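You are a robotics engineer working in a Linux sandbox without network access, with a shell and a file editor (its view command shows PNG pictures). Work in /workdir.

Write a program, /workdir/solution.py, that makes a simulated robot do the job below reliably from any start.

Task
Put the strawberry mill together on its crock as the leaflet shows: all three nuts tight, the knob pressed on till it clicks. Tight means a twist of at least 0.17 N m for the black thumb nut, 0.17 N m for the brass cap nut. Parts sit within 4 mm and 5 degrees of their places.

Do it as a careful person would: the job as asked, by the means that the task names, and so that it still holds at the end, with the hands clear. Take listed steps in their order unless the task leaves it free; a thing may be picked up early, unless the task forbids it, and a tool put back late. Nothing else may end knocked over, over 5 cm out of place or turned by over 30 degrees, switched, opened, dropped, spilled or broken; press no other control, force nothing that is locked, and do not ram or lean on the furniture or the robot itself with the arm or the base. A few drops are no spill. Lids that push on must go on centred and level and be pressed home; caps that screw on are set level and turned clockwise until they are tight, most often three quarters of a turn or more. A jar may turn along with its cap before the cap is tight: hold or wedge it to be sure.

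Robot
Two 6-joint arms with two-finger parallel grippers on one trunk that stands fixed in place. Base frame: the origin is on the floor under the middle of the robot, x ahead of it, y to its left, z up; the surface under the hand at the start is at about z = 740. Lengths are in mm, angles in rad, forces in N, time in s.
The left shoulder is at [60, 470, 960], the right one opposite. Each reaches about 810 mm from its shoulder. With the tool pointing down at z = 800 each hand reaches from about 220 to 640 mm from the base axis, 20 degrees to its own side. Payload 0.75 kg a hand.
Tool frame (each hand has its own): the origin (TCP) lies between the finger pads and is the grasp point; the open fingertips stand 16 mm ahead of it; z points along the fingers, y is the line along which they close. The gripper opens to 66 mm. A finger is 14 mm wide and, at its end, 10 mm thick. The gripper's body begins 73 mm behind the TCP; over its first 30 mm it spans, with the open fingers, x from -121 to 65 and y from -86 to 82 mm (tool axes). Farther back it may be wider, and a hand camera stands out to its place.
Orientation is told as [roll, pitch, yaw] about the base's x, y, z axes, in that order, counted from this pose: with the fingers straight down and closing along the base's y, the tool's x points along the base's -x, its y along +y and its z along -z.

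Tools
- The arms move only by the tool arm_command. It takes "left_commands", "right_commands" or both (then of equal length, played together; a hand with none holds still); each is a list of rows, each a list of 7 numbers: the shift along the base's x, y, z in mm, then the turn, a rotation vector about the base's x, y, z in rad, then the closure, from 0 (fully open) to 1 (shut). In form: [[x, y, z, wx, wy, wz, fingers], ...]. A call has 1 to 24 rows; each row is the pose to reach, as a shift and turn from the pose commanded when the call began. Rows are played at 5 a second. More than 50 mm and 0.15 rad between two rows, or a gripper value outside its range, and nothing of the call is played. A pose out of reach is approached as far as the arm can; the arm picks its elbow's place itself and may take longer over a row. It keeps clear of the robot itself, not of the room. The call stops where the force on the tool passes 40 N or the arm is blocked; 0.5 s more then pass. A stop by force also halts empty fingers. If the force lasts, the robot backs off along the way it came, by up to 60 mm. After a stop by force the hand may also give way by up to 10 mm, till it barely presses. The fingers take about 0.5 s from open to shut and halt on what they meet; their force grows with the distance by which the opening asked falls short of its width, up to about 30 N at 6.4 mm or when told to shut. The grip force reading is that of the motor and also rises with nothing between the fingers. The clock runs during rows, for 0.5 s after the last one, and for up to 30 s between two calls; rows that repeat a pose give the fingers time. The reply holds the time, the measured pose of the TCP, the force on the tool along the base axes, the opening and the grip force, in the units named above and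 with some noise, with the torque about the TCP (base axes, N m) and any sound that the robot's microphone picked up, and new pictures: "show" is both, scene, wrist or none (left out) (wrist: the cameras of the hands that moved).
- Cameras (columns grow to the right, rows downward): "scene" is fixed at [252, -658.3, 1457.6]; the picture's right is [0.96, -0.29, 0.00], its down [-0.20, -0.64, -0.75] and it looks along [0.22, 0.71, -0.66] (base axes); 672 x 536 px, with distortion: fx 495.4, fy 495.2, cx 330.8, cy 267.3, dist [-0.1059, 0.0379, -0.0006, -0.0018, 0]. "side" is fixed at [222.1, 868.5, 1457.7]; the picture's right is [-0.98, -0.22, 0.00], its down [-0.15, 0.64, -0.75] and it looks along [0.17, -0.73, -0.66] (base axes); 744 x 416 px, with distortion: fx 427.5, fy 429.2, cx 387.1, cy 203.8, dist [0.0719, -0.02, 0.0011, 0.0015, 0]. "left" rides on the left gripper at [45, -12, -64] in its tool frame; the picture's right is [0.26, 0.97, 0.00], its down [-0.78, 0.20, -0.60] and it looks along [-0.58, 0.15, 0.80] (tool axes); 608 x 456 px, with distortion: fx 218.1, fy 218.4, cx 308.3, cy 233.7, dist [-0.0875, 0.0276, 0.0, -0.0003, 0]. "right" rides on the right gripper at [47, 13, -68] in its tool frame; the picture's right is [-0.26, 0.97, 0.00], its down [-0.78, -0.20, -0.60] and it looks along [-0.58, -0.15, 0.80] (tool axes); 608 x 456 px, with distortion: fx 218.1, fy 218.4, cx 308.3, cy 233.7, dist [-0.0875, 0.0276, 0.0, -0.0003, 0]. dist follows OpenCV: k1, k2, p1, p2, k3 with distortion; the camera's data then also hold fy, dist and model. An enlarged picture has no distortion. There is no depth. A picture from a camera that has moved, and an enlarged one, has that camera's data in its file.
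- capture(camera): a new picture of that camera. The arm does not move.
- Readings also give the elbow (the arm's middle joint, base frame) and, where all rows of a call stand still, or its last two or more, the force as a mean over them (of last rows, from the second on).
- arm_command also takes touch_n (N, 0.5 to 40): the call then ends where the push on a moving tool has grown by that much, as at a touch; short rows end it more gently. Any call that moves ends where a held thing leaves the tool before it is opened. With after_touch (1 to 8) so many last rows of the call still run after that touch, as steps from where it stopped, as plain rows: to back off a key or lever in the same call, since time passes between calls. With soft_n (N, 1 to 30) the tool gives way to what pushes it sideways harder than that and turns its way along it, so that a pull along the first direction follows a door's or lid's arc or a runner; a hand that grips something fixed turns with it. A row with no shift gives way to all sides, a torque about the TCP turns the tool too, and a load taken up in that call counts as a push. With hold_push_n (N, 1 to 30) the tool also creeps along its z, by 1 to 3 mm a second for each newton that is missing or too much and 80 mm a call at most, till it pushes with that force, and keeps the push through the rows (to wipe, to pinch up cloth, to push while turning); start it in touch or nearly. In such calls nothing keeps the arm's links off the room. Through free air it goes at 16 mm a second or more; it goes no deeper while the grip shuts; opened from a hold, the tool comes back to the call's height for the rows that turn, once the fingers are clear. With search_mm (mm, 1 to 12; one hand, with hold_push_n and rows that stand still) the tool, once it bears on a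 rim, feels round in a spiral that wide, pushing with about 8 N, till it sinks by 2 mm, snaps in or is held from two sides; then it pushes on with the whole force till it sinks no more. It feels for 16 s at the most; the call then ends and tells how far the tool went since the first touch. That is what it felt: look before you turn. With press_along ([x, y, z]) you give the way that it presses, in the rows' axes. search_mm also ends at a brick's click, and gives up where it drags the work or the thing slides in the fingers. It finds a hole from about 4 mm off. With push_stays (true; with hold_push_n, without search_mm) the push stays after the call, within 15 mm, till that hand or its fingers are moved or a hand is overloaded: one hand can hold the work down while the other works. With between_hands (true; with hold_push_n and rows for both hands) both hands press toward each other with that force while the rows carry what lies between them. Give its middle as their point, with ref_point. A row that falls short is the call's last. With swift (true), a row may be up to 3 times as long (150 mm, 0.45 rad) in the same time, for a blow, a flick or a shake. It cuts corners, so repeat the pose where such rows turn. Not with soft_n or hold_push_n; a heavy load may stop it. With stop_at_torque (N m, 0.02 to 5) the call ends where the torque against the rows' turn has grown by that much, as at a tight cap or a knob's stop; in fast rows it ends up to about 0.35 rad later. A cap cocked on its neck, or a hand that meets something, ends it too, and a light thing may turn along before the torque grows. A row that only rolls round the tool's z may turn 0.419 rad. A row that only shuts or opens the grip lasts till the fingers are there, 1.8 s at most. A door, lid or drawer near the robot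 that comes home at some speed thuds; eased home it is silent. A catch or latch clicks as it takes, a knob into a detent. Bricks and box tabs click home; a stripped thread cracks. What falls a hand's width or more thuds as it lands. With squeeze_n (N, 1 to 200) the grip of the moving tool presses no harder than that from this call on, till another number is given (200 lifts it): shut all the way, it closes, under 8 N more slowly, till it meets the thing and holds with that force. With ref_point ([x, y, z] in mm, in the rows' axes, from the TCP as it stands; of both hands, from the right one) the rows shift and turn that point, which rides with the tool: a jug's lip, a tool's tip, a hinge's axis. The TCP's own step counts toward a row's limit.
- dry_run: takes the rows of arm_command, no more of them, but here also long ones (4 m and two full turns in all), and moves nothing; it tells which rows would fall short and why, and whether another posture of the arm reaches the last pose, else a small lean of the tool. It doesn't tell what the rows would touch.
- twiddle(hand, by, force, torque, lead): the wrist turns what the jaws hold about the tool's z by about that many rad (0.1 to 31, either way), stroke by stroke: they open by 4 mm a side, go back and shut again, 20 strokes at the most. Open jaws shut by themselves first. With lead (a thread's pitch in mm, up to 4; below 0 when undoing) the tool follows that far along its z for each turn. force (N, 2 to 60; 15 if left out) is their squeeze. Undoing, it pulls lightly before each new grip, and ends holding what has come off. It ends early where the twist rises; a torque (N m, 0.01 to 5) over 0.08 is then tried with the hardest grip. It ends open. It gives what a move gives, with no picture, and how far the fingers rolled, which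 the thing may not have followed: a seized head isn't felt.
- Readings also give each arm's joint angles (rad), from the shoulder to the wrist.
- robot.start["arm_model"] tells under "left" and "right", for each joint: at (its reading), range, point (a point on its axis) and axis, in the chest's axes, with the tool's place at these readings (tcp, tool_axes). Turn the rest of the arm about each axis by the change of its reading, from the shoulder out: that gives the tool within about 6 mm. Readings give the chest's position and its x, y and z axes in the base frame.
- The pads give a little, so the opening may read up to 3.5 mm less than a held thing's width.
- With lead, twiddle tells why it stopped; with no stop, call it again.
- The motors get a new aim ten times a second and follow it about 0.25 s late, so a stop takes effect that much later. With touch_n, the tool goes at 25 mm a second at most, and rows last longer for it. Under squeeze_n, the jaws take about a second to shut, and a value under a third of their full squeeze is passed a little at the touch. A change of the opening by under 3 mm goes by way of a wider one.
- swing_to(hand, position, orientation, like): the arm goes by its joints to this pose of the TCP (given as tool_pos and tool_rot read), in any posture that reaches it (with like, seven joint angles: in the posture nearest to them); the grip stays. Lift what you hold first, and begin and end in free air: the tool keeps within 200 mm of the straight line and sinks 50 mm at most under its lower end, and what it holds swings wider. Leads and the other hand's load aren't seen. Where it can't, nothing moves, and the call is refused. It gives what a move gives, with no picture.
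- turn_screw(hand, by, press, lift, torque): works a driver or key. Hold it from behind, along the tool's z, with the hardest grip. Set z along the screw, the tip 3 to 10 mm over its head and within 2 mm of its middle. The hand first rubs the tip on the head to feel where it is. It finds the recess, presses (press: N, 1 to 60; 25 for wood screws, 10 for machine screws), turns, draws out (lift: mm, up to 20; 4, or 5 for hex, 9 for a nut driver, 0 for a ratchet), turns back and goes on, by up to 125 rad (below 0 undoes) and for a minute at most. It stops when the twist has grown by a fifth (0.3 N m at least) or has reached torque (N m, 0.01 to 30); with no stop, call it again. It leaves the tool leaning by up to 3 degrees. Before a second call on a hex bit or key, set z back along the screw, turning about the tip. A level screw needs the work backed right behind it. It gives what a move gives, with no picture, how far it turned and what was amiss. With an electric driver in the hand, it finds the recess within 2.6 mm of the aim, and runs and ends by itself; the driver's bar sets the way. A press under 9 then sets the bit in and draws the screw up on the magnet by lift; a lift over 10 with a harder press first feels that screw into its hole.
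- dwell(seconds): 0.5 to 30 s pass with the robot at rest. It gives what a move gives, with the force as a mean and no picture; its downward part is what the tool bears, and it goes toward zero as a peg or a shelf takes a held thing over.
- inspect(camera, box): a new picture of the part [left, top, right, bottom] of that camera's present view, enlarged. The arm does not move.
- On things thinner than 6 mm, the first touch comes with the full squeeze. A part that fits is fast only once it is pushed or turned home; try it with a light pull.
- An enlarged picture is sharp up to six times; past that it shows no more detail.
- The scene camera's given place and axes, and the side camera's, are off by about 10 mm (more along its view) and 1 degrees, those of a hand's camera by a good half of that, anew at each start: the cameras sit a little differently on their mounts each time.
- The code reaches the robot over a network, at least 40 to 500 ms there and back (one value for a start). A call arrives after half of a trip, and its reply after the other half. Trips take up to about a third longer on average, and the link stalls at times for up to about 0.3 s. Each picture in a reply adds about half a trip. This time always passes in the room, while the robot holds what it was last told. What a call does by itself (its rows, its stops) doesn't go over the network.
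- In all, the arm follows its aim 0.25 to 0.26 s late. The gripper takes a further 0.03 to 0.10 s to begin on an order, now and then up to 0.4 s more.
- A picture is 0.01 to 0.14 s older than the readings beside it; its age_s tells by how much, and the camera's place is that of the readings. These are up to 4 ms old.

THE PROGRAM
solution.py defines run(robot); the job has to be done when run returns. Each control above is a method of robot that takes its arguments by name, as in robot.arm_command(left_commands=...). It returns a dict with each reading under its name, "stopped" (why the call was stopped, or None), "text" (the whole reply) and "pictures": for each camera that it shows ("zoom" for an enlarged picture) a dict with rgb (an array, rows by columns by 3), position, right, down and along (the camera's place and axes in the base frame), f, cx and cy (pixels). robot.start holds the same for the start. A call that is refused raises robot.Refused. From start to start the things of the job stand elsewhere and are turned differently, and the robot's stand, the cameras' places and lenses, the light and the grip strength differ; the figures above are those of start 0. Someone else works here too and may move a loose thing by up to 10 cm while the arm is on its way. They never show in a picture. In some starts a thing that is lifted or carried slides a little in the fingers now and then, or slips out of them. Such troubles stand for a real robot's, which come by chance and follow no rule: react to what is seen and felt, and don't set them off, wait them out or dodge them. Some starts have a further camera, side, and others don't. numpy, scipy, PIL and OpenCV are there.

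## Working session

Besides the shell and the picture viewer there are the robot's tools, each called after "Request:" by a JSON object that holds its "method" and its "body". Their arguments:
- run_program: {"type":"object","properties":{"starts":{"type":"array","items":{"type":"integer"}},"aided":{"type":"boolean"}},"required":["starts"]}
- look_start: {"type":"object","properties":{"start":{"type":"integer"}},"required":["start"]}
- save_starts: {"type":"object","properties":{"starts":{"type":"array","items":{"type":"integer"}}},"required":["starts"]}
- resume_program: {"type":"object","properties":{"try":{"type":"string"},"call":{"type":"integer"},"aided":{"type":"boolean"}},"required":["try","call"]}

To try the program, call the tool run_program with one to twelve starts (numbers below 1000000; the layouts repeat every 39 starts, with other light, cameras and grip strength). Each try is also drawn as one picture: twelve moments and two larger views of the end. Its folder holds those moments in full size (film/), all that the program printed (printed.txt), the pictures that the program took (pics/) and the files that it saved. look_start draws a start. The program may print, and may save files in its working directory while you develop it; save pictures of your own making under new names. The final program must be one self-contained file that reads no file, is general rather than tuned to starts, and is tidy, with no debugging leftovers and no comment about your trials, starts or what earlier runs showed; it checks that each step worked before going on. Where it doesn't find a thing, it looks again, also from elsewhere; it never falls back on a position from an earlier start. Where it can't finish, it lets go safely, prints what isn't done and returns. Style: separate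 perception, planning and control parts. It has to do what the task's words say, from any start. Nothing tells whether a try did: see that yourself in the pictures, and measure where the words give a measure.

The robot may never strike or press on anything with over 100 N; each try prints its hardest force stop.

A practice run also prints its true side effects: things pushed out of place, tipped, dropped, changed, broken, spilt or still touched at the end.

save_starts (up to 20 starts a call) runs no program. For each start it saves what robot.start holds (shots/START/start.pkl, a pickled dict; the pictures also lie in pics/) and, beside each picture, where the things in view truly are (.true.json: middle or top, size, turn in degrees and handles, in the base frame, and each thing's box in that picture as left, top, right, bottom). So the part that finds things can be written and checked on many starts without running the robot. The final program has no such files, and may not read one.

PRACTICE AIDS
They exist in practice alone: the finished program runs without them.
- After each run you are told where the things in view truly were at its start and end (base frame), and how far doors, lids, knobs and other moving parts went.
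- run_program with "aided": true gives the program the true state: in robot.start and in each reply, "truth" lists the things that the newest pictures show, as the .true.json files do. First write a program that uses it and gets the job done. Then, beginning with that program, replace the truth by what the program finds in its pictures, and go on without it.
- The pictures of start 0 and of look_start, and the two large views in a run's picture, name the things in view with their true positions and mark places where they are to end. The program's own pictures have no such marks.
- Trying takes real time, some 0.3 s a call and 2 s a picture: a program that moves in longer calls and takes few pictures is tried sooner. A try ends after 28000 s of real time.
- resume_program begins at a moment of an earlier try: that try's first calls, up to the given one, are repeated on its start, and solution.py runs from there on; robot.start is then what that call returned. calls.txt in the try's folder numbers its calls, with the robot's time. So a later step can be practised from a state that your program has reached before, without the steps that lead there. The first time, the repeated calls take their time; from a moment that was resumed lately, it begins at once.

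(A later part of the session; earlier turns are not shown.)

```bash
cd /workdir && cat src/80_fitting.py
```

```text
# =============================================================================
# Putting parts on the mill
# =============================================================================

class Seat:
    """Where a part belongs, and how it gets there."""

    def __init__(self, base, offset, turns, lean, rise, align, play, force, slack):
        self.base, self.offset = base, offset   # the part that it sits on, and its place on that part
        self.turns = turns                      # in how many turns it fits
        self.lean = lean                        # how far the hand that brings it may lean
        self.rise, self.align = rise, align     # the heights at which it arrives and at which it is lined up
        self.play = play                        # how far off it may be and still go in
        self.force, self.slack = force, slack   # the push that takes it home, and how high it may then stand


SEATS = {'hopper': Seat('crock', (0, 0, 60), 2, ANY_LEAN, 60, 10, 1.5, 3, 3.0),
         'sieve': Seat('hopper', (0, 0, 3), 24, 25 * DEG, 62, 8, 1.5, 3, 3.0),
         'paddle': Seat('sieve', (0, 0, 3), 24, 25 * DEG, 62, 21, 1.3, 3, 3.5),
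         'bar': Seat('hopper', (0, 0, 48.6), 2, ANY_LEAN, 36, 25, 0.9, 8, 3.0),
         'nut': Seat('hopper', (STUD_X, 0, 54.6), 24, 0, 45, 11, 1.0, 3, 6.0),
         'second nut': Seat('hopper', (-STUD_X, 0, 54.6), 24, 0, 45, 11, 1.0, 3, 6.0),
         'crank': Seat('paddle', (0, 0, 52), 6, ANY_LEAN, 28, 11, 0.6, 2, 3.0),
         'cap': Seat('paddle', (0, 0, 60), 24, 0, 42, 11, 1.0, 3, 6.0),
         'knob': Seat('crank', (CRANK_ARM, 0, 8), 24, 0, 62, 22, 1.0, 3, 14.0)}
# Where to try in turn to get a part in, in units of its play; before some tries the hand looks anew.
PECKS = [size * heading(k * 144 * DEG + size) for k, size in enumerate([0] * 3 + [1] * 5 + [0] + [1.7] * 5)]
NEW_LOOKS = (0, 2, 8)
ROLL_LIMIT = 2.8
BINDING = 0.15          # the rise in torque at which a turn stops, in N m


class Fitter(Scout):
    """Fetches parts and sets them in their places."""

    def __init__(self, robot):
        super().__init__(robot)
        self.undone = list(SEATS)

    def seats(self, name):
        seat = SEATS[name]
        base = self.world.frame(seat.base)
        return [base @ standing(*seat.offset, 2 * np.pi * k / seat.turns) for k in range(seat.turns)]

    def seat_for(self, name, frame):
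        """Of the part's seats, the one that is turned most like a pose."""
        best = max(self.seats(name), key=lambda seat: seat[:3, 0] @ frame[:3, 0])
        return best @ standing(0, 0, 0, yaw_of(inverse(best) @ frame)) if SEATS[name].turns > 6 else best

    def arrange(self, clear_of=None):
        """Drag the crock to where an upright hand reaches all its threads, or else out of a part's way."""
        for _ in range(4):
            plan = self.planner.workplace(self.undone, self.mill, clear_of)
            if plan is None:
                return
            goal, in_the_way = plan
            way = np.linspace(self.world.frame('crock')[:3, 3], goal[:3, 3], 10)
            for name in in_the_way:
                transfer = self.planner.aside(name, self.planner.nearest(goal[:3, 3]), way)
                if transfer:
                    self.shift(transfer)
            hold = self.planner.drag(goal, self.mill)
            if hold is None:
                raise Setback('the crock cannot be taken by an ear')
            self.drag(hold)

    def free(self, name):
        """Drag the mill away from a part that it hems in, and move that part into the open; True if it was moved."""
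        before = self.world.frame('crock')[:3, 3]
        self.arrange(name)
        way = np.linspace(before, self.world.frame('crock')[:3, 3], 10)
        transfer = self.planner.aside(name, self.planner.nearest(before), way)
        if transfer:
            self.shift(transfer)
        self.arrange()
        return transfer is not None

    def make_room(self, name):
        """Slide a part out of its corner, or take a neighbour away from it; False if neither can be done."""
        plan = self.planner.way_out(name)
        if plan:
            self.nudge(plan)
            return True
        avoid = [self.world.frame(other)[:3, 3] for other in (name, 'crock')]
        for other in self.planner.neighbours(name, self.mill):
            transfer = self.planner.aside(other, self.planner.nearest(avoid[1]), avoid)
            if transfer:
                self.shift(transfer)
                return True
        return False

    def turn_up(self, name):
        """Turn a part that lies overturned till its upper side is up."""
        for _ in range(4):
            if not SHAPES[name].overturned or tilt_of(self.world.frame(name)) < OVERTURNED:
                return
            transfer = self.planner.turn_over(name)
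            if transfer:
                arm, goal = transfer.arm, transfer.goal
                log('turn over', arm.side, transfer.cost, transfer.grasp.lean / DEG, transfer.grasp.width, tilt_of(goal) / DEG, goal[:3, 3])  #dev
                self.pick(transfer)
                self.travel(arm, shifted(goal, SET_DOWN_RISE * UP) @ inverse(arm.grip))
                self.land(arm, goal, transfer.place.opening)
                if not self.examine(arm, name, self.world.things[name].middle):
                    self.lose(name)
            elif not (self.make_room(name) or self.free(name)):
                break
        self.lose(name, 'lies overturned')

    def fetch(self, name):
        """Bring a part over its seat; give the last transfer."""
        seat = SEATS[name]
        self.turn_up(name)
        for _ in range(4):
            if self.planner.finger_room(name) >= SCANT_ROOM or not self.make_room(name):
                break
        for _ in range(4):
            seats = self.seats(name)
            transfer = self.planner.next_leg(name, seats, seat.rise, seat.lean)
            if not transfer:
                if not (self.free(name) or self.make_room(name)):
                    break
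            elif any(transfer.goal is goal for goal in seats):
                log('fetch', name, transfer.arm.side, transfer.cost, transfer.grasp.lean / DEG, transfer.pick.opening, transfer.place.opening)  #dev
                self.pick(transfer)
                self.travel(transfer.arm, shifted(transfer.goal, seat.rise * UP) @ inverse(transfer.arm.grip))
                return transfer
            else:
                self.shift(transfer)
        for other in self.planner.neighbours(name, self.mill):
            self.missing[other] = self.world.frame(other)[:3, 3]
        self.lose(name, 'lies where no hand can take it')

    def sight_point(self, arm, body, point, doubt, blockers):
        """Where a point of a body truly is, from two pictures taken with the hand rolled round."""
        information, push = np.diag(np.array([8, 8, 1.5]) ** -2.0), np.zeros(3)
        for roll in (-0.3, ROLL_LIMIT):
            arm.roll_to(roll)
            fit = self.sight(arm, [body], doubt, [Body(SHAPES[arm.held], arm.load), *blockers])
            if fit.score > 0.35:
                found = carry(fit.move, point)
                ray = unit(found - fit.picture.eye)
                across = (np.eye(3) - np.outer(ray, ray)) / 0.25 ** 2
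                information, push = information + across, push + across @ (found - point)
        if not push.any():
            raise Setback(f'the place for the {arm.held} is not to be seen')
        log('sighted', np.linalg.solve(information, push))  #dev
        return point + np.linalg.solve(information, push)

    def look_at_paddle(self, arm, yaw_doubt=4 * DEG):
        """See how the paddle is turned, and where its shaft stands as seen from here."""
        doubt = Doubt(4, 0.8, 0.4 * DEG, yaw_doubt)
        fit = self.sight(arm, [self.world.things['paddle']], doubt, self.in_view(arm, 'paddle'))
        if fit.score > POOR_FIT:
            self.world.move(['paddle'], fit.move)

    def centre_paddle(self, *along):
        """Forget where the paddle was seen from nearby: the bar holds it in the middle of the hopper."""
        middle = carry(self.world.frame('hopper'), np.add(SEATS['sieve'].offset, SEATS['paddle'].offset))
        self.world.move(['paddle', *along], pose(middle - self.world.frame('paddle')[:3, 3]))

    def find_flats(self):
        """See how the paddle's hexagon is turned before the crank comes to hide it."""
        shaft = carry(self.world.frame('paddle'), SEATS['crank'].offset)
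        arm = self.planner.nearest(shaft)
        arm.set_gap(FULL_GAP)
        if self.view_from(arm, shaft, 85, 5):
            self.look_at_mill(arm, Doubt(10, 5, 1 * DEG, 3 * DEG))
            self.centre_paddle()
            self.look_at_paddle(arm, np.pi)
            log('flats', yaw_of(self.world.frame('paddle')) / DEG, truths(['paddle']))  #dev

    def line_up_on_pin(self, arm, name, goal):
        """Hold a nut or the knob just over its pin; give the seat under the pin as it is seen."""
        things = self.world.things
        if name == 'knob':
            tip = carry(goal, (0, 0, 18))
            seen = self.sight_point(arm, things['crank'], tip, Doubt(5, 2, 1 * DEG, 6 * DEG), [things['cap']])
        else:
            peg = Body(SHAPES['thread' if name == 'cap' else 'stud'], goal)
            tip, seen = peg.middle, self.sight_point(arm, peg, peg.middle, Doubt(5, 1), [])
        goal = standing(*(goal[:3, 3] + seen - tip), yaw_of(arm.load))
        self.check_grip(arm, SLIGHT_SLIDE)
        self.hover(arm, goal, SEATS[name].align + 1, 1)
        self.check_grip(arm, SLIGHT_SLIDE)
        if name in SCREWS and (norm(arm.grip[:2, 3]) > 2.5 or norm(arm.grip[:2, 2]) > 4.5 * DEG):
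            raise Setback(f'the {name} sits askew in the fingers')
        return goal

    def line_up(self, arm, name):
        """Hold a part just over its seat; give the seat."""
        seat = SEATS[name]
        self.check_grip(arm, SLIDE)
        self.look_at_mill(arm, Doubt(10, 5, 1 * DEG, 3 * DEG))
        goal = self.seat_for(name, arm.load)
        self.hover(arm, goal, seat.rise, 2)
        if name in UPRIGHT:
            return self.line_up_on_pin(arm, name, goal)
        if name == 'crank':
            self.centre_paddle()
            self.look_at_paddle(arm)
        self.hover(arm, self.seat_for(name, arm.load), seat.align + (8 if name == 'crank' else 4), 1)
        self.check_grip(arm, SLIGHT_SLIDE)
        if name == 'crank':
            self.look_at_paddle(arm)
        else:
            self.glance_at_mill(arm)
        return self.seat_for(name, arm.load)

    def catches(self, arm, goal, height):
        """Give a nut its first turn; True if it has taken the thread.  If not, the turn is undone."""
        start = arm.roll
        arm.roll_to(-ROLL_LIMIT, stop_at_torque=BINDING)
        now, aside = self.height(arm, goal), norm((arm.load - goal)[:2, 3])
        log('first turn', height, now, err(arm, goal))  #dev
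        if aside < 4.2 and (0.6 < height - now < 3.3 or 1 < now < SEATS[arm.held].slack):
            return True
        arm.ease()
        arm.roll_to(start + 0.1)
        return False

    def insert(self, arm, name):
        """Get the held part into its place; give the seat."""
        seat, goal, height = SEATS[name], None, None
        for count, peck in enumerate(PECKS[::2] if name in SCREWS else PECKS):
            if count in NEW_LOOKS or name in SCREWS:
                if count:
                    arm.glide(shifted(arm.tool, (seat.rise - self.height(arm, goal)) * UP), step=12)
                goal, height = self.line_up(arm, name), seat.align
            aim = shifted(goal, seat.play * peck)
            self.hover(arm, aim, height, 0.5 if seat.play > 1 else 0.3)
            height = self.lower(arm, aim, seat.force, 4.0)
            log('lowered', name, height)  #dev
            if self.catches(arm, goal, height) if name in SCREWS else height < seat.slack:
                return goal
            arm.ease()
            if height > seat.align + 12:
                break
            height += 3.5
        raise Setback(f'the {name} does not go in')

    def put_on(self, name):
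        """Fetch a part and set it in its place; give the arm.  The fingers stay shut on a nut or the knob."""
        if name == 'crank':
            self.find_flats()
        transfer = self.fetch(name)
        arm = transfer.arm
        goal = self.insert(arm, name)
        if name in UPRIGHT:
            self.world.put(name, arm.load)
            arm.held = None
        else:
            if name in ('sieve', 'paddle'):
                # They have more play than the bar's holes allow for, so they are let go in the very middle.
                arm.ease()
                self.hover(arm, goal, self.height(arm, goal) + 2.2, 0.3)
            self.release(arm, transfer.place.opening, self.seats(name)[0] if name == 'hopper' else goal)
            if name == 'crank':
                self.centre_paddle(name)
            self.check_seated(arm, name)
        self.mill.append(name)
        return arm

    def sight_sieve_pin(self, arm, frame):
        """Find the pin of a sieve that is taken to have some pose; the fit's move is a mere shift."""
        pin = Body(SHAPES['sieve pin'], frame @ pose((0, 0, 3)))
        fit = self.sight(arm, [pin], Doubt(5, 0.5), self.in_view(arm))
        fit.move = pose(carry(fit.move, pin.middle) - pin.middle)
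        return fit

    def offset_on_mill(self, arm, name):
        """Where a part is seen from here, in the frame of its seat; None if it is not seen."""
        world, base = self.world, 'hopper' if 'hopper' in self.mill else 'crock'
        blockers = self.in_view(arm, base) + [world.things[name]]
        around = self.sight(arm, [world.things[base]], Doubt(8, 5, 1 * DEG, 5 * DEG), blockers)
        if around.score > POOR_FIT:
            world.move(self.mill + [name], around.move)
        goal = world.frame(name)
        if name == 'sieve':
            fit = self.sight_sieve_pin(arm, goal)
        else:
            doubt = Doubt(6, 6, 5 * DEG, (30 if name in ('paddle', 'crank') else 4) * DEG)
            fit = self.sight(arm, [world.things[name]], doubt, self.in_view(arm), around.picture)
        off = inverse(goal) @ fit.move @ goal
        log('seated', name, around.score, fit.score, off[:3, 3], tilt_of(off) / DEG, yaw_of(off) / DEG, truths([name]))  #dev
        return off if fit.score > POOR_FIT else None

    def check_bar_turn(self, arm):
        """The bar hides the hopper's ears, so the crock's ears must tell whether it lies over the studs."""
        blockers = self.in_view(arm, 'crock') + [self.world.things['bar']]
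        fit = self.sight(arm, [self.world.things['crock']], Doubt(5, 2, 0.5 * DEG, 25 * DEG), blockers)
        turned = wrap(yaw_of(fit.move @ self.world.frame('crock')) - yaw_of(self.world.frame('bar')), np.pi)
        log('bar turn', fit.score, turned / DEG)  #dev
        if fit.score > GOOD_FIT - 0.08 and abs(turned) > 7 * DEG:
            self.world.move(self.mill, fit.move)
            raise Setback('the bar lies beside the studs')

    def check_seated(self, arm, name):
        """Look whether a part sits as it should on the mill.  The crank hangs a little till its cap is on."""
        world, off = self.world, None
        if name in ('hopper', 'bar', 'crank'):
            arm.set_gap(FULL_GAP)
        for distance, lean, roll in ((95, 5, 0), (110, 10, 70)):
            self.view_from(arm, carry(world.frame('crock'), (0, 0, 110)), distance, lean, roll=roll)
            if name == 'bar':
                self.check_bar_turn(arm)
            off = self.offset_on_mill(arm, name)
            if (off is not None and norm(off[:2, 3]) < 3.8 and abs(off[2, 3]) < 4.5
                    and tilt_of(off) < (11 if name == 'crank' else 4) * DEG):
                shift = off[:2, 3] * (name in ('hopper', 'sieve'))
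                world.put(name, world.frame(name) @ standing(*shift, 0, yaw_of(off) * (name != 'bar')))
                return
        if off is None:
            self.lose(name)
        world.put(name, world.frame(name) @ off)
        raise Setback(f'the {name} does not sit right')

    def find_on_mill(self, name):
        """Look for a part that was lost over its seat.  A nut or the knob that is on its pin joins the mill."""
        world, guess = self.world, self.seats(name)[0] @ pose((0, 0, 6))
        arm, part = self.planner.nearest(guess[:3, 3]), Body(SHAPES[name], guess)
        world.things.pop(name, None)
        arm.set_gap(FULL_GAP)
        if not self.view_from(arm, part.middle, 130, 5):
            return False
        fit = self.sight(arm, [part], Doubt(20, 12, 20 * DEG, np.pi), self.in_view(arm))
        if fit.score < GOOD_FIT:
            return False
        # The floor of the empty hopper has much the same outline as the sieve, but no pin.
        if name == 'sieve' and self.sight_sieve_pin(arm, fit.move @ guess).score < POOR_FIT / 2:
            return False
        world.put(name, levelled(name, fit.move @ guess))
        bodies, blockers = self.mill_in_view(arm)
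        around = self.sight(arm, bodies, Doubt(12, 5, 1 * DEG, 5 * DEG), blockers + [world.things[name]])
        if around.score > POOR_FIT:
            world.move(self.mill, around.move)
        off = (inverse(self.seats(name)[0]) @ world.frame(name))[:3, 3]
        if name in UPRIGHT and norm(off[:2]) < 3.5 and off[2] < SEATS[name].slack + 3:
            self.mill.append(name)
        for found in (name, 'crock'):
            self.missing.pop(found, None)
        return True
```

```bash
cd /workdir && cat dev/k1.py dev/k5.py dev/off.py dev/main.py dev/main2.py dev/lg.sh; cat src/90_job.py
```

```text
exec(open('/workdir/dev/off.py').read())
job=offline('055_start37','map'); W=job.world; PL=job.planner
for n in ('knob','leaflet','crock'): print(n,W.frame(n)[:3,3],yaw_of(W.frame(n))/DEG,tilt_of(W.frame(n))/DEG)
W.move(['crock'],pose((-60,150,0)))
for A in job.arms: print(A.shoulder,A.calibration.errors[18:],A.calibration.errors[:12]/DEG)
print(PL.finger_room('knob'))
F=W.frame('knob')
for A in job.arms:
  for g in grasps_of('knob'):
    if g.lean>49*DEG and within_reach(A,F@g.tool,0):
        T=F@g.tool; q=[A.calibration.joints_for(t) for t in (T,T@pose((0,0,-45)),shifted(T,25*UP))]
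        print(A.side,round(norm(carry(T,WRIST)-A.shoulder)),[None if j is None else j.round(2) for j in q][:1],[j is None for j in q],W.clearance(placed(T,hand_cloud(36)),['knob']),PL.station(A,'knob',F,g) is not None)
print(job.arms[0].chain.limits)
exec(open('/workdir/dev/p2.py').read().split("rng=np.random.default_rng(int(os")[0])
rng=np.random.default_rng(int(sys.argv[1]))
def setup(s):
    true_world(s,W); W.clutter=np.zeros((0,2)); job.mill=['crock']
    x=W.frame('right tray')[0,3]; fx=round(x-205 if x<590 else 400,-1); W.table=np.array([[-1,0,fx],[0,-1,W.frame('right tray')[1,3]-200],[0,1,-800.],[1,0,-1000]])
    for n in ('hopper','sieve','paddle','bar','nut','second nut'): W.things.pop(n,None)
    W.put('crock',standing(335,rng.choice([-100,200]),TABLE,0.3))
for k in range(int(sys.argv[2])):
    s=38 if k==0 else int(rng.integers(39))
    try: setup(s)
    except KeyError: continue
    att=OVERTURNS[[0,1,4][rng.choice(3,p=[.4,.4,.2])]]
    for _ in range(300):
        p=np.array([rng.uniform(260,680),rng.uniform(-480,0),0]); yaw=rng.uniform(0,6.3)
        if k==0: p,yaw,att=np.array([426,-448,0]),0.035,OVERTURNS[0]
        F=W.grounded('crank',standing(*p[:2],700,yaw)@pose(rotation=turn(att))); cl=placed(shifted(F,4*UP),part_cloud('crank'))
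        if W.clearance(cl,['crank'])>2 and inside(W.table,cl[:,:3]).min()>2 and norm(F[:2,3]-(60,-470))<700: break
    W.put('crank',F); out=[f'{s} {F[:2,3].round()} tilt {tilt_of(F)/DEG:.0f} room {W.floor_plan("crank").query(cl[:,:2])[0].min():.0f}:']; t=time.process_time()
    for _ in range(3):
        T=PL.turn_over('crank')
        if T is None: out.append('NONE'); break
        OUT.clear(); r=tilt_of(T.goal)/DEG; shift(T); out.append(f'{OUT} w{T.grasp.width} ->{r:.0f} lean {180-tilt_of(T.place.tool)/DEG:.0f}')
        if r<55: break
        if r>120: W.put('crank',W.grounded('crank',shifted(rolled(T.goal,-np.sign(T.goal[2,1])*30*DEG),-30*UP)))
    print(*out,'t%.0f'%(time.process_time()-t),flush=True)
# offline: load a checkpoint without a robot
import os,glob; os.makedirs('/tmp/off',exist_ok=True); os.chdir('/tmp/off')
exec(open('/workdir/dev/lib.py').read()); exec(open('/workdir/dev/harness.py').read())
def offline(run,tag,cls=None):
    run=os.path.basename(glob.glob(f'/workdir/runs/{run}*')[0])
    class R: start={}; Refused=RuntimeError
    return begin(R,cls or Assembly,(run,tag))
def main(robot):
    job=begin(robot,Assembly)
    job.build()
    if not job.undone: job.touch_up()
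    job.stand_down()
    print('undone',job.undone,job.link.readings['time'])
def main(robot):
    job=begin(robot,Assembly)
    far=any(t['name']=='red crank knob' and t['centre'][0]>610 for t in robot.start['truth']) or any(t['name']=='mill crank' and t['tilt']>60 for t in robot.start['truth'])
    if far:
        job.explore(); snapshot(job,'map')
    else:
        job.undone=job.undone[:]; step=job.step
        def stop(name):
            if name=='nut': raise SystemExit
            step(name)
        job.step=stop
        try: job.build()
        except SystemExit: pass
    print('undone',job.undone,job.link.readings['time'])
lg () { awk -v a=$2 -v b=$3 '{n=substr($1,2)+0} /^\[/ && n>=a && n<=b' runs/$1/log.txt | grep -v pickle | cut -c1-${4:-130}; }
ev () { grep -E "^\[.*(shift|fetch|SETBACK|STOPPED|SOUND|workplace)" runs/$1/log.txt | grep -v pickle | cut -c1-${2:-120}; }


# =============================================================================
# The job
# =============================================================================

MOST_SETBACKS = 7       # for one step


class Assembly(Fastener):
    """The leaflet's steps in their order, and what to do when one goes wrong."""

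    def __init__(self, robot):
        super().__init__(robot)
        self.explored = False

    def find_lost(self, name):
        """Search for all that is missing; the crock and the part for this step must turn up."""
        if name in self.missing and norm(self.missing[name] - self.seats(name)[0][:3, 3]) < 130:
            self.find_on_mill(name)
        if 'crock' in self.missing and not self.find('crock'):
            raise Setback('the crock is not to be found')
        for other in [lost for lost in self.missing if lost != name]:
            self.find(other, rounds=1)
        if (name in self.missing or name not in self.world.things) and not (self.find(name) or self.find_on_mill(name)):
            raise Setback(f'the {name} is not to be found')

    def step(self, name):
        self.find_lost(name)
        if name in self.mill:
            arm = self.reach_for(name)
        else:
            crock = self.world.frame('crock')
            ill_placed = name == 'hopper' or self.planner.awkwardness(crock[:2, 3], yaw_of(crock), [name]) > 3.5
            if ill_placed and self.world.frame(name)[2, 3] < TABLE + 40:
                self.arrange()
            self.link.clicked = False
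            arm = self.put_on(name)
        if name in UPRIGHT:
            self.fasten(arm, name)
        self.undone.remove(name)
        snapshot(self, name[:3])  #dev

    def make_safe(self):
        """Leave both hands empty and clear of the work."""
        for arm in sorted(self.arms, key=lambda arm: arm.joints[4] < 0):
            if arm.held == 'knob' and self.link.clicked:
                self.world.put('knob', arm.load)
                self.mill.append('knob')
                arm.held = None
            if arm.held:
                self.put_away(arm)
            if not arm.held:
                self.withdraw(arm)

    def build(self):
        setbacks, troubled = collections.Counter(), False
        while self.undone and setbacks[self.undone[0]] < MOST_SETBACKS:
            name = self.undone[0]
            try:
                if troubled:
                    self.make_safe()
                if not self.explored:
                    self.explore()
                    self.explored = True
                    snapshot(self, 'map')  #dev
                self.step(name)
                troubled = False
            except Exception as setback:
                print(f'A setback on the way to the {name}: {setback}.')
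                log('SETBACK', name, setback, '' if isinstance(setback, Setback) else traceback.format_exc())  #dev
                self.planner.shunned += [self.latest] if self.latest else []
                self.latest = None
                setbacks[name] += 1
                troubled = True

    def touch_up(self):
        try:
            self.centre_hopper()
        except Exception as setback:
            print(f'The hopper is left as it sits in the crock: {setback}.')

    def stand_down(self):
        """Take the hands out of the way, and tell what is not done."""
        if self.undone:
            print(f'The mill is not finished. Not in place or not fast: {", ".join(self.undone)}.')
            self.make_safe()
        for arm in self.arms:
            with contextlib.suppress(Setback):
                self.park(arm)


def run(robot):
    job = Assembly(robot)
    job.build()
    if not job.undone:
        job.touch_up()
    job.stand_down()
```

```bash
cd /workdir && cat src/60_skills.py
```

```text
# =============================================================================
# Skills: moving, looking and holding
# =============================================================================

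GOOD_FIT, POOR_FIT = 0.45, 0.28
# How far a part may have moved in the fingers: on its way, and since a look a moment ago.
SLIDE, SLIGHT_SLIDE = Doubt(4, 3, 5 * DEG, 5 * DEG), Doubt(3, 2, 2 * DEG, 2 * DEG)


def levelled(name, frame):
    """The pose of a part with a slight tilt taken out, about the same middle."""
    if tilt_of(frame) > (5 if name in ('crank', 'bar', 'hopper') else 8) * DEG:
        return frame
    return turned_about(frame, carry(frame, SHAPES[name].middle), turn_between(frame[:3, 2], UP))


def way_up(seat):
    """The line along which a part comes down to a place."""
    return seat[:3, 2] if tilt_of(seat) < 10 * DEG else UP


class Workshop:
    """The two arms in their world, and the skills that all steps share."""

    def __init__(self, robot):
        self.link = Link(robot)
        self.arms = [Arm(self.link, side) for side in ('left', 'right')]
        self.world = World()
        self.planner = Planner(self.world, self.arms)
        self.mill = ['crock']   # the parts that have been put together
        self.missing = {}       # parts that are not where they were, with the last place at which they were seen
        self.latest = None      # the last part that a hand went for, and the station

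    def other(self, arm):
        return self.arms[arm is self.arms[0]]

    def travel(self, arm, goal):
        if arm.shoulder[1] * (goal[1, 3] - arm.shoulder[1] / 2) < 0:
            self.park(self.other(arm))
        legs = self.planner.route(arm, goal)
        if legs is None:
            raise Setback('there is no free way for the hand')
        for waypoints in legs:
            if not arm.follow(waypoints):
                raise Setback('the hand met something on its way')

    def park(self, arm):
        outward = 0.1 * np.sign(arm.shoulder[1])
        rest = pose(arm.shoulder + 260 * heading(outward) + 50 * UP, pointing(outward, 0.1))
        if arm.joints[4] < 0:
            joints = arm.calibration.joints_for(rest)
            arm.follow([joints * (1, 1, 1, 0, 0, 0) - (0, 0, 0, 0, 0.4, 0)])
            arm.swing(joints)
        if norm(arm.tool[:3, 3] - rest[:3, 3]) > 40:
            self.travel(arm, rest)

    def sight(self, arm, bodies, doubt, blockers=(), picture=None):
        """Take a close picture of some bodies and find them in it."""
        if picture is None:
            points = np.vstack([carry(b.frame, b.shape.edges[::5, :3]) for b in bodies])
            if doubt.yaw > 1 and bodies[0].shape.period:
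                middle = bodies[0].middle if doubt.pivot is None else doubt.pivot
                points = np.vstack([(points - middle) @ about_z(k) + middle for k in range(6)])
            ways = np.vstack([np.eye(3), -np.eye(3)]) * doubt.shift
            picture = arm.photograph(np.vstack([points + way for way in ways]))
        fit = locate(picture, bodies, fingers_at(arm.tool, arm.gap) + list(blockers), doubt)
        fit.picture = picture
        return fit

    def in_view(self, arm, *without):
        """What may hide something from an arm's camera, apart from its fingers."""
        held = [Body(SHAPES[arm.held], arm.load)] if arm.held else []
        return held + [body for name, body in self.world.things.items() if name in self.mill and name not in without]

    def lose(self, name, trouble='is not where it was'):
        """Give up the step, and have the part looked for anew."""
        self.missing[name] = self.world.frame(name)[:3, 3]
        raise Setback(f'the {name} {trouble}')

    def mill_in_view(self, arm):
        """The mill's large parts, which tell its pose, and what may hide them."""
        names = [name for name in self.mill if name in ('hopper', 'bar')] or ['crock']
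        return [self.world.things[name] for name in names], self.in_view(arm, *names)

    def look_at_mill(self, arm, doubt):
        """Bring the mill's pose up to date, from aside if a held part is in the way."""
        if arm.held:
            bodies, blockers = self.mill_in_view(arm)
            arm.glide(self.planner.vantage(arm, bodies, blockers[1:]), step=20)
        bodies, blockers = self.mill_in_view(arm)
        fit = self.sight(arm, bodies, doubt, blockers)
        # Behind a held part too little shows of the ears to tell a wrong turn from the right one by a small lead.
        lead = 0.1 if arm.held else 0.0
        if fit.score + lead < GOOD_FIT:
            wide = self.sight(arm, bodies, Doubt(25, 8, 1.5 * DEG, 20 * DEG), blockers)
            fit = wide if wide.score > fit.score + lead else fit
        if fit.score < POOR_FIT:
            self.lose('crock')
        self.world.move(self.mill, fit.move)

    def glance_at_mill(self, arm):
        """Correct the mill's place by what little of it shows from here."""
        bodies, blockers = self.mill_in_view(arm)
        fit = self.sight(arm, bodies, Doubt(3, 2, 0.7 * DEG, 0.1 * DEG), blockers)
        if fit.score > POOR_FIT + 0.05 and fit.count > 100:
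            self.world.move(self.mill, fit.move)

    def approach(self, name, grasp, station):
        """Bring the fingers to their place at a part, steering by pictures."""
        arm, self.latest = station.arm, (name, station)
        self.park(self.other(arm))
        arm.set_gap(station.opening)
        self.travel(arm, station.above)
        for doubt, back in ((Doubt(14, 7, 3 * DEG, 6 * DEG), 14), (Doubt(4, 3, 1.5 * DEG, 2 * DEG), 0)):
            if name in self.mill:
                self.look_at_mill(arm, doubt)
            else:
                part = self.world.things[name]
                fit = self.sight(arm, [part], doubt, self.in_view(arm))
                as_expected = norm(carry(fit.move, part.middle) - part.middle) < 4 and norm(turn_of(fit.move)) < 4 * DEG
                if fit.score < (POOR_FIT - 0.06 if as_expected else GOOD_FIT - 0.07 if back else POOR_FIT):
                    self.lose(name)
                self.world.put(name, levelled(name, fit.move @ self.world.frame(name)))
                if norm(carry(fit.move, part.middle) - part.middle) > 9:
                    self.latest = None
                    raise Setback(f'the {name} has been moved')
            goal = self.world.frame(name) @ grasp.tool @ pose((0, 0, -back))
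            arm.settle(goal, within=1.5 if back else 0.8, height=3 if back else 1.0)
            log('at', back, (difference(arm.tool, goal, goal[:3, 3]) * SIX).round(1))  #dev
        if norm(carry(arm.tool, (0, 0, 12)) - carry(goal, (0, 0, 12))) > 3:
            raise Setback(f'the fingers do not get to the {name}')

    def close_in(self, name, grasp, station):
        """Shut the fingers on a part."""
        arm = station.arm
        self.approach(name, grasp, station)
        arm.set_gap(0)
        log('shut', arm.gap, grasp.width)  #dev
        if not -4.5 < arm.gap - grasp.width < (2.0 if name == 'crock' else 1.0):
            arm.set_gap(station.opening)
            arm.glide(station.above, step=15)
            self.lose(name)

    def pick(self, transfer):
        arm, name = transfer.arm, transfer.name
        self.close_in(name, transfer.grasp, transfer.pick)
        arm.held, arm.grip = name, inverse(arm.tool) @ self.world.things.pop(name).frame
        arm.glide(shifted(arm.tool, 25 * UP), step=15)
        self.check_grip(arm, SLIDE)

    def check_grip(self, arm, doubt):
        """See how the held part sits in the fingers."""
        tool, held = arm.tool, Body(SHAPES[arm.held], arm.load)
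        blockers = self.in_view(arm)[1:] if arm.held in ('sieve', 'paddle') else []
        if arm.gap > 2 and len(visible_edges(arm.lens_at(tool), [held], blockers + fingers_at(tool, arm.gap))) < 60:
            return
        fit = self.sight(arm, [held], doubt, blockers)
        if fit.score < 0.4:
            # A part that is held by a pin swivels on it more readily than it tips.
            swivel = Doubt(8, 5, 8 * DEG, 50 * DEG, carry(tool, (0, 0, 10)))
            wide = self.sight(arm, [held], swivel if arm.gap < 9 else Doubt(15, 10, 20 * DEG, 8 * DEG), blockers)
            fit = wide if wide.score > max(fit.score + 0.05, POOR_FIT) else fit
        if fit.score < POOR_FIT - 0.04 or arm.gap < 2:
            raise Setback(f'the {arm.held} is not in the fingers')
        arm.grip = inverse(arm.tool) @ fit.move @ tool @ arm.grip
        log('grip', arm.gap, arm.grip[:3, 3], (arm.load[:2, 2] / DEG).round(1))  #dev

    def height(self, arm, seat):
        """How far the held part is above its seat."""
        return float((arm.load - seat)[:3, 3] @ way_up(seat))

    def hover(self, arm, seat, height, within):
        arm.settle(seat @ pose((0, 0, height)) @ inverse(arm.grip), arm.grip[:3, 3], within)
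        log('hover', err(arm, seat))  #dev

    def lower(self, arm, seat, force=3.0, step=5.0, depth=6.0):
        """Lower the held part towards its seat till it rests on something; give its height."""
        push = 0.0
        while True:
            before = self.height(arm, seat)
            goal = shifted(seat, (before - (1.5 if push else step)) * way_up(seat)) @ inverse(arm.grip)
            arm.glide(goal, step=8, free=False, force=-push * UP)
            height, felt = self.height(arm, seat), arm.reading('contact_force')[2]
            log('down', push, err(arm, seat), arm.reading('contact_force').round())  #dev
            if height < -depth or (height < 0 and felt > TOUCH):
                return height
            if before - height > step / 2:
                push = 0.0
            elif not push or before - height > 0.7:
                push = force
            elif felt > BEARING or push > force + 4:
                return height
            else:
                push += 2.5     # what halts the hand may be a sticking joint

    def set_down(self, arm, goal, opening):
        self.travel(arm, shifted(goal, SET_DOWN_RISE * UP) @ inverse(arm.grip))
        self.check_grip(arm, SLIDE)
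        arm.glide(shifted(goal, 9 * UP) @ inverse(arm.grip), step=12)
        self.land(arm, goal, opening)

    def land(self, arm, goal, opening):
        """Lower the held part, and let it go once the table or a tray bears it."""
        height = self.lower(arm, goal, 1.5, depth=12)
        if height > 10 or (height < -12 and arm.reading('contact_force')[2] < TOUCH):
            around = [(goal[:3, 3] + 30 * heading(k * np.pi / 4))[:2] for k in range(8)]
            self.world.clutter = np.vstack([self.world.clutter, goal[:2, 3], around])
            raise Setback(f'the {arm.held} finds no level place to stand on')
        self.release(arm, opening, self.world.grounded(arm.held, levelled(arm.held, arm.load)))

    def release(self, arm, opening, frame):
        arm.ease()
        self.world.put(arm.held, frame)
        arm.held = None
        arm.set_gap(opening)
        arm.glide(shifted(arm.tool, 12 * UP) @ pose((0, 0, -20)), step=15)

    def withdraw(self, arm):
        """Take a hand away from whatever it is near or grips."""
        arm.ease()
        if arm.closure == 1:
            arm.set_gap(arm.gap + 16)
        if arm.joints[4] < 0:
            for back in (100, 50):
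                if arm.glide(shifted(arm.tool @ pose((0, 0, -back)), 0.4 * back * UP), step=20):
                    break
            self.park(arm)
        elif arm.tool[2, 3] < TABLE + 220:
            arm.glide(shifted(arm.tool, 15 * UP) @ pose((0, 0, -25)), step=15)

    def put_away(self, arm):
        """Put a held part down in a free place, or note that it has left the fingers."""
        name = arm.held
        arm.set_gap(0)
        if arm.gap < 2:
            self.missing[name], arm.held = arm.load[:3, 3], None
            return
        arm.ease()
        arm.glide(shifted(arm.tool, 30 * UP), step=12)
        with contextlib.suppress(Setback):
            self.check_grip(arm, SLIDE)
        crock, doubt = self.world.frame('crock')[:3, 3], 100 * ('crock' in self.missing)
        goal, opening = self.planner.resting_place(arm, [crock + doubt * heading(k * np.pi / 4) for k in range(8)])
        self.travel(arm, shifted(goal, 35 * UP) @ inverse(arm.grip))
        self.land(arm, goal, opening)

    def shift(self, transfer):
        """Move a part to another place on the table."""
        log('shift', transfer.name, transfer.arm.side, transfer.cost, transfer.goal[:3, 3])  #dev
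        self.pick(transfer)
        self.set_down(transfer.arm, transfer.goal, transfer.place.opening)

    def shove(self, arm, way, share, down=0.0):
        """Push a little harder each time till the tool has gone some share of a short, level way; give how it moved."""
        start = arm.tool
        for push in (0.5, 1.5, 2.5, 3.5, 4.5, 6):
            arm.glide(shifted(start, way), force=push * unit(way) - down * UP, free=False, step=5)
            moved = (arm.tool - start)[:3, 3]
            log('slid', push, way.round(1), moved.round(1), arm.reading('contact_force').round())  #dev
            if moved @ unit(way) > share * norm(way):
                break
        arm.ease()
        return moved

    def nudge(self, plan):
        """Slide a part along with the shut fingertips pressed on its top."""
        arm, name = plan.arm, plan.name
        way = (plan.goal - self.world.frame(name))[:3, 3]
        log('nudge', name, arm.side, plan.cost, plan.grasp.lean / DEG, way)  #dev
        self.approach(name, plan.grasp, plan.pick)
        arm.glide(shifted(arm.tool, -2 * UP), force=-5 * UP, free=False, step=6)
        self.world.move([name], pose(self.shove(arm, way, 0.7, 5) * (0.7, 0.7, 0)))
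        arm.glide(shifted(arm.tool, 15 * UP) @ pose((0, 0, -25)), step=15)
        fit = self.sight(arm, [self.world.things[name]], Doubt(16, 4, 2 * DEG))
        if fit.score < GOOD_FIT - 0.07:
            self.lose(name)
        self.world.put(name, levelled(name, fit.move @ self.world.frame(name)))

    def drag(self, plan):
        """Drag the crock, with what is on it, by one of its ears."""
        arm = plan.arm
        self.close_in('crock', plan.grasp, plan.pick)
        start, hold = self.world.frame('crock'), arm.tool
        way = difference(start, plan.goal, start[:3, 3]) * (1, 1, 0, 0, 0, 1)
        count = int(max(norm(way[:2]) / 20, abs(way[5]) / 0.1)) + 1
        for share in [*np.linspace(0, 1, count + 1)[1:], 1, 1]:
            joints = arm.calibration.joints_for(move_about(start[:3, 3], share * way) @ hold, arm.joints)
            if joints is None or not arm.send([joints - arm.joints], free=False, step=10) or arm.gap < 35:
                break
            log('drag', share, (difference(arm.tool, move_about(start[:3, 3], share * way) @ hold, arm.tool[:3, 3]) * SIX).round(1), arm.gap)  #dev
        arm.ease()
        end = arm.tool @ inverse(hold) @ start
        self.world.move(self.mill, standing(*end[:2, 3], start[2, 3], yaw_of(end)) @ inverse(start))
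        arm.set_gap(FULL_GAP)
        arm.glide(arm.tool @ pose((0, 0, -50)), step=20)
        self.look_at_mill(arm, Doubt(25, 5, 1.5 * DEG, 20 * DEG))
```

```bash
cd /workdir && cat src/70_scout.py; cat dev/harness.py
```

```text
# =============================================================================
# Finding things
# =============================================================================

# Where a hand stops to survey the table: reach from its shoulder, turn towards the middle and lean, in degrees.
SURVEYS = (((300, 0, -10), (530, 15, 0), (530, 42, 0), (400, 45, -10), (300, 22, -10)),
           ((260, -20, -20), (500, -8, 10), (570, 25, 20), (560, 52, 20), (430, 62, -5), (380, 30, -15)))
# The things that the arms are calibrated on: their heights, and views as distance, lean, sway and roll.
CROCK_VIEWS = ((150, 10, 0, 0), (110, 25, 0, 70))
TRAY_VIEWS = ((190, 0, 0, 0), (150, 30, 0, 0), (130, 15, 15, 80), (130, 15, -15, -80), (120, 15, 0, 150))
LANDMARKS = dict(crock=(TABLE, CROCK_VIEWS), hopper=(TABLE + TRAY_FLOOR, TRAY_VIEWS), bar=(TABLE + 16, TRAY_VIEWS))
# The turns that take the crank onto its side, where it may also lean on something, and onto its back.
OVERTURNS = np.array([(110, 0, 0), (-110, 0, 0), (75, 0, 0), (-75, 0, 0), (0, 163, 0)]) * DEG


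class Scout(Workshop):
    """Calibrates the arms and keeps the world's picture true."""

    def __init__(self, robot):
        super().__init__(robot)
        self.pictures = []      # the latest survey
        self.calibrated = False

    def survey(self, stations):
        self.pictures = []
        for arm in self.arms:
            self.park(self.other(arm))
            arm.set_gap(FULL_GAP)
            for reach, inward, lean in stations:
                way = -np.sign(arm.shoulder[1]) * inward * DEG
                station = pose((*(arm.shoulder + reach * heading(way))[:2], TABLE + 270), pointing(way, lean * DEG))
                if self.planner.route(arm, station):
                    self.travel(arm, station)
                    self.pictures.append(arm.photograph())

    def top_view(self, pictures):
        for picture in pictures:
            arm = self.arms[picture.side == 'right']
            picture.frame, picture.free = arm.calibration.tool(picture.joints) @ arm.calibration.mount, arm.clear_view
        return TopView(pictures)

    def usable(self, arm):
        """The survey's pictures that suit an arm: till both are calibrated, only its own."""
        return [p for p in self.pictures if self.calibrated or p.side == arm.side]

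    def map_fixtures(self, pictures):
        view = self.top_view(pictures)
        self.world.table = view.table()
        if self.calibrated or 'leaflet' not in self.world.things:
            self.world.put('leaflet', view.leaflet(self.world.others('leaflet')))
        for name, frame in view.trays().items() if self.calibrated else ():
            self.world.put(name, frame)

    def view_from(self, arm, point, distance, lean=0, sway=0, roll=0):
        """Move a hand to where its camera sees a point; False if it can't."""
        tool = self.planner.viewpoint(arm, point, distance, lean * DEG, sway * DEG, roll * DEG)
        if tool is None or self.planner.route(arm, tool) is None:
            return False
        self.travel(arm, tool)
        return True

    def sight_overturned(self, arm, upright, fit):
        """Try the ways in which a part may lie overturned on the picture of a poor fit; give the best fit."""
        best, doubt = fit, Doubt(20, 10, 6 * DEG, np.pi, overturned=True)
        for attitude in OVERTURNS:
            guess = turned_about(upright.frame, upright.middle, turn(attitude))
            trial = self.sight(arm, [Body(upright.shape, guess)], doubt, self.in_view(arm), fit.picture)
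            trial.frame = trial.move @ guess
            best = trial if trial.score > max(best.score, fit.score + 0.05) else best
        return best

    def examine(self, arm, name, place):
        """Look closely at a place for a part.  If it is there, note its pose and give the fit."""
        world, shape = self.world, SHAPES[name]
        names = [n for n in self.mill if n in world.things] if name == 'crock' else []
        rest = dict(crock=0, bar=8, crank=6).get(name, 0)
        height = world.support(place) + rest if self.calibrated else LANDMARKS[name][0]
        guess = pose((*(place - shape.middle)[:2], height))
        distance = 170 if name in LANDMARKS else 130
        if not self.view_from(arm, carry(guess, shape.middle), distance, 10 * (name == 'crock')):
            return None
        doubt = Doubt(20, 10, dict(crank=40, bar=8, hopper=8).get(name, 3) * DEG, np.pi)
        if name in LANDMARKS:
            doubt = Doubt(35, 10, doubt.tilt, np.pi) if self.calibrated else Doubt(50, 20, 7 * DEG, np.pi)
        bodies = [Body(shape, guess)]
        if len(names) > 1:
            move = guess @ inverse(world.frame('crock'))
            bodies = [world.things[n].moved(move) for n in names if n in ('hopper', 'bar')]
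        fit = self.sight(arm, bodies, doubt, [] if names else self.in_view(arm))
        fit.frame = fit.move @ guess
        if shape.overturned and fit.score < GOOD_FIT + 0.05:
            fit = self.sight_overturned(arm, bodies[0], fit)
        taken = [b for n, b in world.things.items() if n not in (name, *names) and n.split()[-1] in LOOKS]
        least = POOR_FIT if len(names) > 1 else GOOD_FIT - 0.08 * (name in LANDMARKS)
        if fit.score < least or any(norm(b.middle - carry(fit.frame, shape.middle)) < 18 for b in taken):
            return None
        frame = levelled(name, fit.frame)
        if names:
            old = world.frame('crock')
            yaw = yaw_of(old) + wrap(yaw_of(frame) - yaw_of(old), np.pi)
            world.move(names, standing(*frame[:2, 3], TABLE, yaw) @ inverse(old))
        else:
            world.put(name, frame)
        return fit

    def searches(self, name, arm):
        """Sets of pictures to search for a part, each with the number of places worth a closer look."""
        near = self.missing.get(name)
        if near is None:
            yield self.usable(arm), 1 if self.calibrated else 3
            near = self.missing.get(name)
        if near is not None:
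            arm, pictures = arm or self.planner.nearest(near), []
            arm.set_gap(FULL_GAP)
            middle, out = np.array([*near[:2], TABLE + 60 * (name == 'crock')]), heading(bearing(near - arm.shoulder))
            for along in (-70, 50):
                if self.view_from(arm, middle + along * out, 220):
                    pictures.append(arm.photograph())
            yield pictures, 2
        for stations in SURVEYS[::-1]:
            self.survey(stations)
            yield self.usable(arm), 4

    def find(self, name, arm=None, rounds=4):
        """Search for a part: on the map, round its last place, then in new surveys.  Give the fit, or None."""
        world = self.world
        skipped = self.mill if name == 'crock' else [name]
        if name != 'crock':
            world.things.pop(name, None)
        look, lift = ('hopper', 60) if name == 'crock' and len(self.mill) > 1 else (name, 0)
        for pictures, count in itertools.islice(self.searches(name, arm), rounds):
            known = [body for other, body in world.things.items() if other not in skipped and 'tray' not in other]
            for place in self.top_view(pictures).candidates(look, known, world.table, lift)[:count] if pictures else ():
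                fit = self.examine(arm or self.planner.nearest(place), name, place)
                if fit:
                    self.missing.pop(name, None)
                    return fit
                self.missing.setdefault(name, place)
        return None

    def calibrate(self):
        """Learn the arms' errors from views of the crock and of the large part on each arm's tray."""
        sightings, labels = [], {}
        for arm, own in zip(self.arms, ('hopper', 'bar')):
            pictures = self.usable(arm)
            arm.clear_view = cv2.dilate(finger_mask(pictures), np.ones((15, 15), np.uint8)) == 0
            if not find_mount(arm.calibration, pictures, arm.gap):
                print(f'The {arm.side} camera does not show its fingers clearly.')
            self.map_fixtures(pictures)
            for name in ('crock', own):
                height, views = LANDMARKS[name]
                for distance, lean, sway, roll in views:
                    roll *= np.sign(arm.shoulder[1]) if name == 'crock' else 1
                    fit = None
                    if name in labels:
                        if not self.view_from(arm, self.world.things[name].middle, distance, lean, sway, roll):
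                            continue
                        known = sum(s.calibration is arm.calibration for s in sightings) > 3
                        doubt = Doubt(20, 10, 3 * DEG, 4 * DEG) if known else Doubt(45, 20, 7 * DEG, 9 * DEG)
                        fit = self.sight(arm, [self.world.things[name]], doubt)
                        fit.frame = fit.move @ self.world.frame(name)
                        if fit.score < GOOD_FIT - 0.1:
                            self.missing[name], fit = self.world.frame(name)[:3, 3], None
                    if fit is None:
                        fit = self.find(name, arm)
                        if fit is None:
                            raise Setback(f'the {name} is not to be found')
                        if name not in labels or norm(fit.frame[:2, 3] - places[labels[name]][:2, 3]) > 50:
                            labels[name] = (name, len(sightings))
                    sightings.append(Sighting(arm.calibration, labels[name], height, fit.frame, fit))
                    places = adjust(sightings)
                    for seen, label in labels.items():
                        self.world.put(seen, places[label])
            self.park(arm)
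        self.calibrated = True
        log('misfits', [round(s.misfit) for s in sightings], labels)  #dev

    def explore(self):
        """Calibrate the arms and find the fixtures and the parts, the plainest ones first."""
        if not self.calibrated:
            self.survey(SURVEYS[0])
            self.calibrate()
        self.map_fixtures(self.pictures)
        for name in ('sieve', 'paddle', 'knob', 'cap', 'nut', 'second nut', 'crank'):
            if name not in self.world.things:
                self.find(name, rounds=3)
        self.world.clutter = self.top_view(self.pictures).clutter(self.world.others('left tray', 'right tray'))


import pickle, traceback, os, sys, time
np.set_printoptions(linewidth=200,suppress=True,precision=2)
NAMES={'stoneware crock':'crock','mill hopper':'hopper','sieve disc':'sieve','mill paddle':'paddle','red bridge bar':'bar','mill crank':'crank','black thumb nut':'nut','brass cap nut':'cap','red crank knob':'knob','yellow hopper tray':'left tray','yellow crank tray':'right tray','mill leaflet':'leaflet'}
SIX=np.array([1,1,1,57.3,57.3,57.3])
def true_frame(t):
    F=standing(t['centre'][0],t['centre'][1],t['foot_top_z'][0],t['yaw']*DEG)
    if 'tray' in t['name']: return F@standing(0,0,0,np.pi/2)
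    if 'leaflet' in t['name']: return F@standing(0,0,0,np.pi/2)@pose([-96,0,0])
    return F@pose([-26.7,0,0]) if t['name']=='mill crank' else F
LOG=open('log.txt','w')
def log(*a): print(f'[{REC.count()}]',*[(round(x,2) if isinstance(x,float) else x) for x in a],file=LOG,flush=True)
class Recorder:
    def __init__(s,robot,offset=0):
        s._r=robot; s.start=robot.start; s.Refused=robot.Refused; s.log=[('start',{},s._strip(robot.start))]; s.offset=offset; s.truth=robot.start.get('truth',[])
    def count(s): return s.offset+len(s.log)-1
    def _strip(s,r):
        r=dict(r); r['pictures']={k:{a:b for a,b in p.items() if a!='rgb'} for k,p in r.get('pictures',{}).items()}
        return r
    def __getattr__(s,name):
        def f(**k):
            r=getattr(s._r,name)(**k); s.log.append((name,k,s._strip(r)))
            if r.get('truth'): s.truth=r['truth']
            if r.get('stopped'): log('STOPPED',name,r['stopped'])
            for l in r['text'].split('\n'):
                if 'sound' in l or 'heard' in l or 'click' in l or 'thud' in l: log('SOUND',l)
            return r
        return f
    def save(s): pickle.dump(s.log,open('rec.pkl','wb'))
def overlay(pic,bodies=(),blockers=(),text=''):
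    im=(255*(pic.rgb[:,:,::-1]/255.)**0.75).astype(np.uint8)
    if len(bodies):
        P=visible_edges(pic,bodies,blockers,300)[:,:3]
        for u,v in np.round(pic.project(P)).astype(int): im[min(v,im.shape[0]-1),max(u-1,0):u+1]=(0,255,0)
    cv2.putText(im,text,(3,14),0,.5,(0,0,0),3); cv2.putText(im,text,(3,14),0,.5,(255,255,255),1)
    return im
def shape_name(shape):
    return next((n for n,s in SHAPES.items() if s is shape),None) or ('finger',next(k for k,s in FINGERS.items() if s is shape))
_locate=locate
def locate(picture,bodies,blockers,doubt,**k):
    t=time.process_time(); fit=_locate(picture,bodies,blockers,doubt); names='+'.join(shape_name(b.shape) for b in bodies)
    d=difference(np.eye(4),fit.move,bodies[0].middle)*SIX
    log('locate',names,fit.score,fit.count,d.round(1),time.process_time()-t)
    tag=f'fit{REC.count():04d}_{names}'
    while os.path.exists(tag+'.jpg'): tag+='_'
    cv2.imwrite(tag+'.jpg',overlay(picture,[b.moved(fit.move) for b in bodies],blockers,f'{REC.count()} {names} {fit.score:.2f} {fit.count}'),[1,92])
    pickle.dump(dict(pic={k:v for k,v in vars(picture).items() if k not in('_tones','rgb')},png=cv2.imencode('.png',picture.rgb)[1].tobytes(),bodies=[(shape_name(b.shape),b.frame) for b in bodies],blockers=[(shape_name(b.shape),b.frame) for b in blockers],doubt=vars(doubt),move=fit.move,score=fit.score),open(tag+'.pkl','wb'))
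    return fit
def snapshot(job,tag):
    if tag=='map': log('world',{n:b.frame[:3,3].round().tolist() for n,b in job.world.things.items()})
    plain=lambda o,skip:{k:v for k,v in vars(o).items() if k not in skip}
    pickle.dump(dict(call=REC.count(),start=FIRST,readings={k:v for k,v in job.link.readings.items() if k!='pictures'},
        job=plain(job,('link','arms','world','planner','pictures','latest')),
        world=plain(job.world,('things',)),things={n:b.frame for n,b in job.world.things.items()},
        arms=[(plain(a,('link','chain','calibration','lens','friction')),plain(a.calibration,('chain',))) for a in job.arms],friction=[vars(a.friction) for a in job.arms]),open(f'ck_{tag}.pkl','wb'))
    log('checkpoint',tag,'t',job.link.readings.get('time'),'cpu',round(time.process_time()),'MB',__import__('resource').getrusage(0).ru_maxrss//1024,time.strftime('%H:%M'))
def resumed(robot): return len(robot.start.get('pictures',()))<3
def begin(robot,cls,resume=None):
    global REC,FIRST
    if resume is None and resumed(robot):
        import glob
        found=[]
        for f in sorted(glob.glob('/workdir/runs/*/ck_*.pkl'))[::-1]:
            if f.split('/')[3]<'041': break
            r=pickle.load(open(f,'rb'))['readings']
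            found.append((round(sum(norm(np.subtract(r[k],robot.start[k])) for k in('left_tool_pos','right_tool_pos','left_finger_gap','right_finger_gap')),0),-os.path.getmtime(f),f))
        d,_,f=min(found); resume=f.split('/')[3],f.split('ck_')[1][:-4]; print('resumed',resume,d)
    if resume is None:
        REC=Recorder(robot); FIRST={k:v for k,v in robot.start.items() if k!='pictures'}; FIRST['pictures']={k:{**p,'rgb':np.zeros_like(p['rgb'][:,:,:1])} for k,p in robot.start['pictures'].items() if k in('left','right')}
        return cls(REC)
    ck=pickle.load(open(f'/workdir/runs/{resume[0]}/ck_{resume[1]}.pkl','rb')); FIRST=ck['start']
    REC=Recorder(robot,ck['call']); now=robot.start; REC.start=FIRST; job=cls(REC)
    job.link.readings.update(ck['readings']); job.link.readings.update(now)
    vars(job).update(ck['job']); vars(job.world).update(ck['world'])
    for n,F in ck['things'].items(): job.world.put(n,F)
    for a,(d,c) in zip(job.arms,ck['arms']): vars(a).update(d); vars(a.calibration).update(c); a.take_readings()
    for a,f in zip(job.arms,ck.get('friction',())): vars(a.friction).update(f)
    return job
def truths(name=None):
    return [(NAMES[t['name']],t['centre'],t.get('yaw'),t.get('tilt'),t.get('foot_top_z')) for t in REC.truth if t['name'] in NAMES and (name is None or NAMES[t['name']] in name)]
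def side_shot(camera='scene',point=None,half=60):
    """a zoomed picture from a fixed camera, for the developer's eyes"""
    d=json.load(open(f'/workdir/start0/pics/000_{camera}.json')); d['rgb']=np.zeros((9,9,3)); px=Picture(d).project(np.array(point,float))
    r=REC.inspect(camera=camera,box=[int(px[0]-half),int(px[1]-half*.75),int(px[0]+half),int(px[1]+half*.75)])
    cv2.imwrite(f'fit{REC.count():04d}_{camera}.jpg',overlay(Picture(r['pictures']['zoom']),text=str(REC.count())))
def err(A,seat):
    F=A.tool@A.grip; return (difference(seat,F,seat[:3,3])*SIX).round(1)
MOVES=open('moves.txt','w'); _follow=Arm.follow
def follow(self,waypoints,**k):
    q=self.joints; l=self.friction.lead.copy(); r=_follow(self,waypoints,**k); f=lambda v:' '.join(f'{x*1000:6.1f}' for x in v)
    print(REC.count(),self.side[0],'F' if k.get('free',True) else 'c',len(waypoints),'want',f(waypoints[-1]-q),'| miss',f(self.joints-waypoints[-1]),'| lead',f(self.friction.lead),'| band',f(self.friction.band),file=MOVES,flush=True); return r
Arm.follow=follow
import json
def run(robot):
    try: main(robot)
    except Exception: print(REC.count(),traceback.format_exc().strip().split('\n')[-1][:200]); log(traceback.format_exc())
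    finally: REC.save()
```

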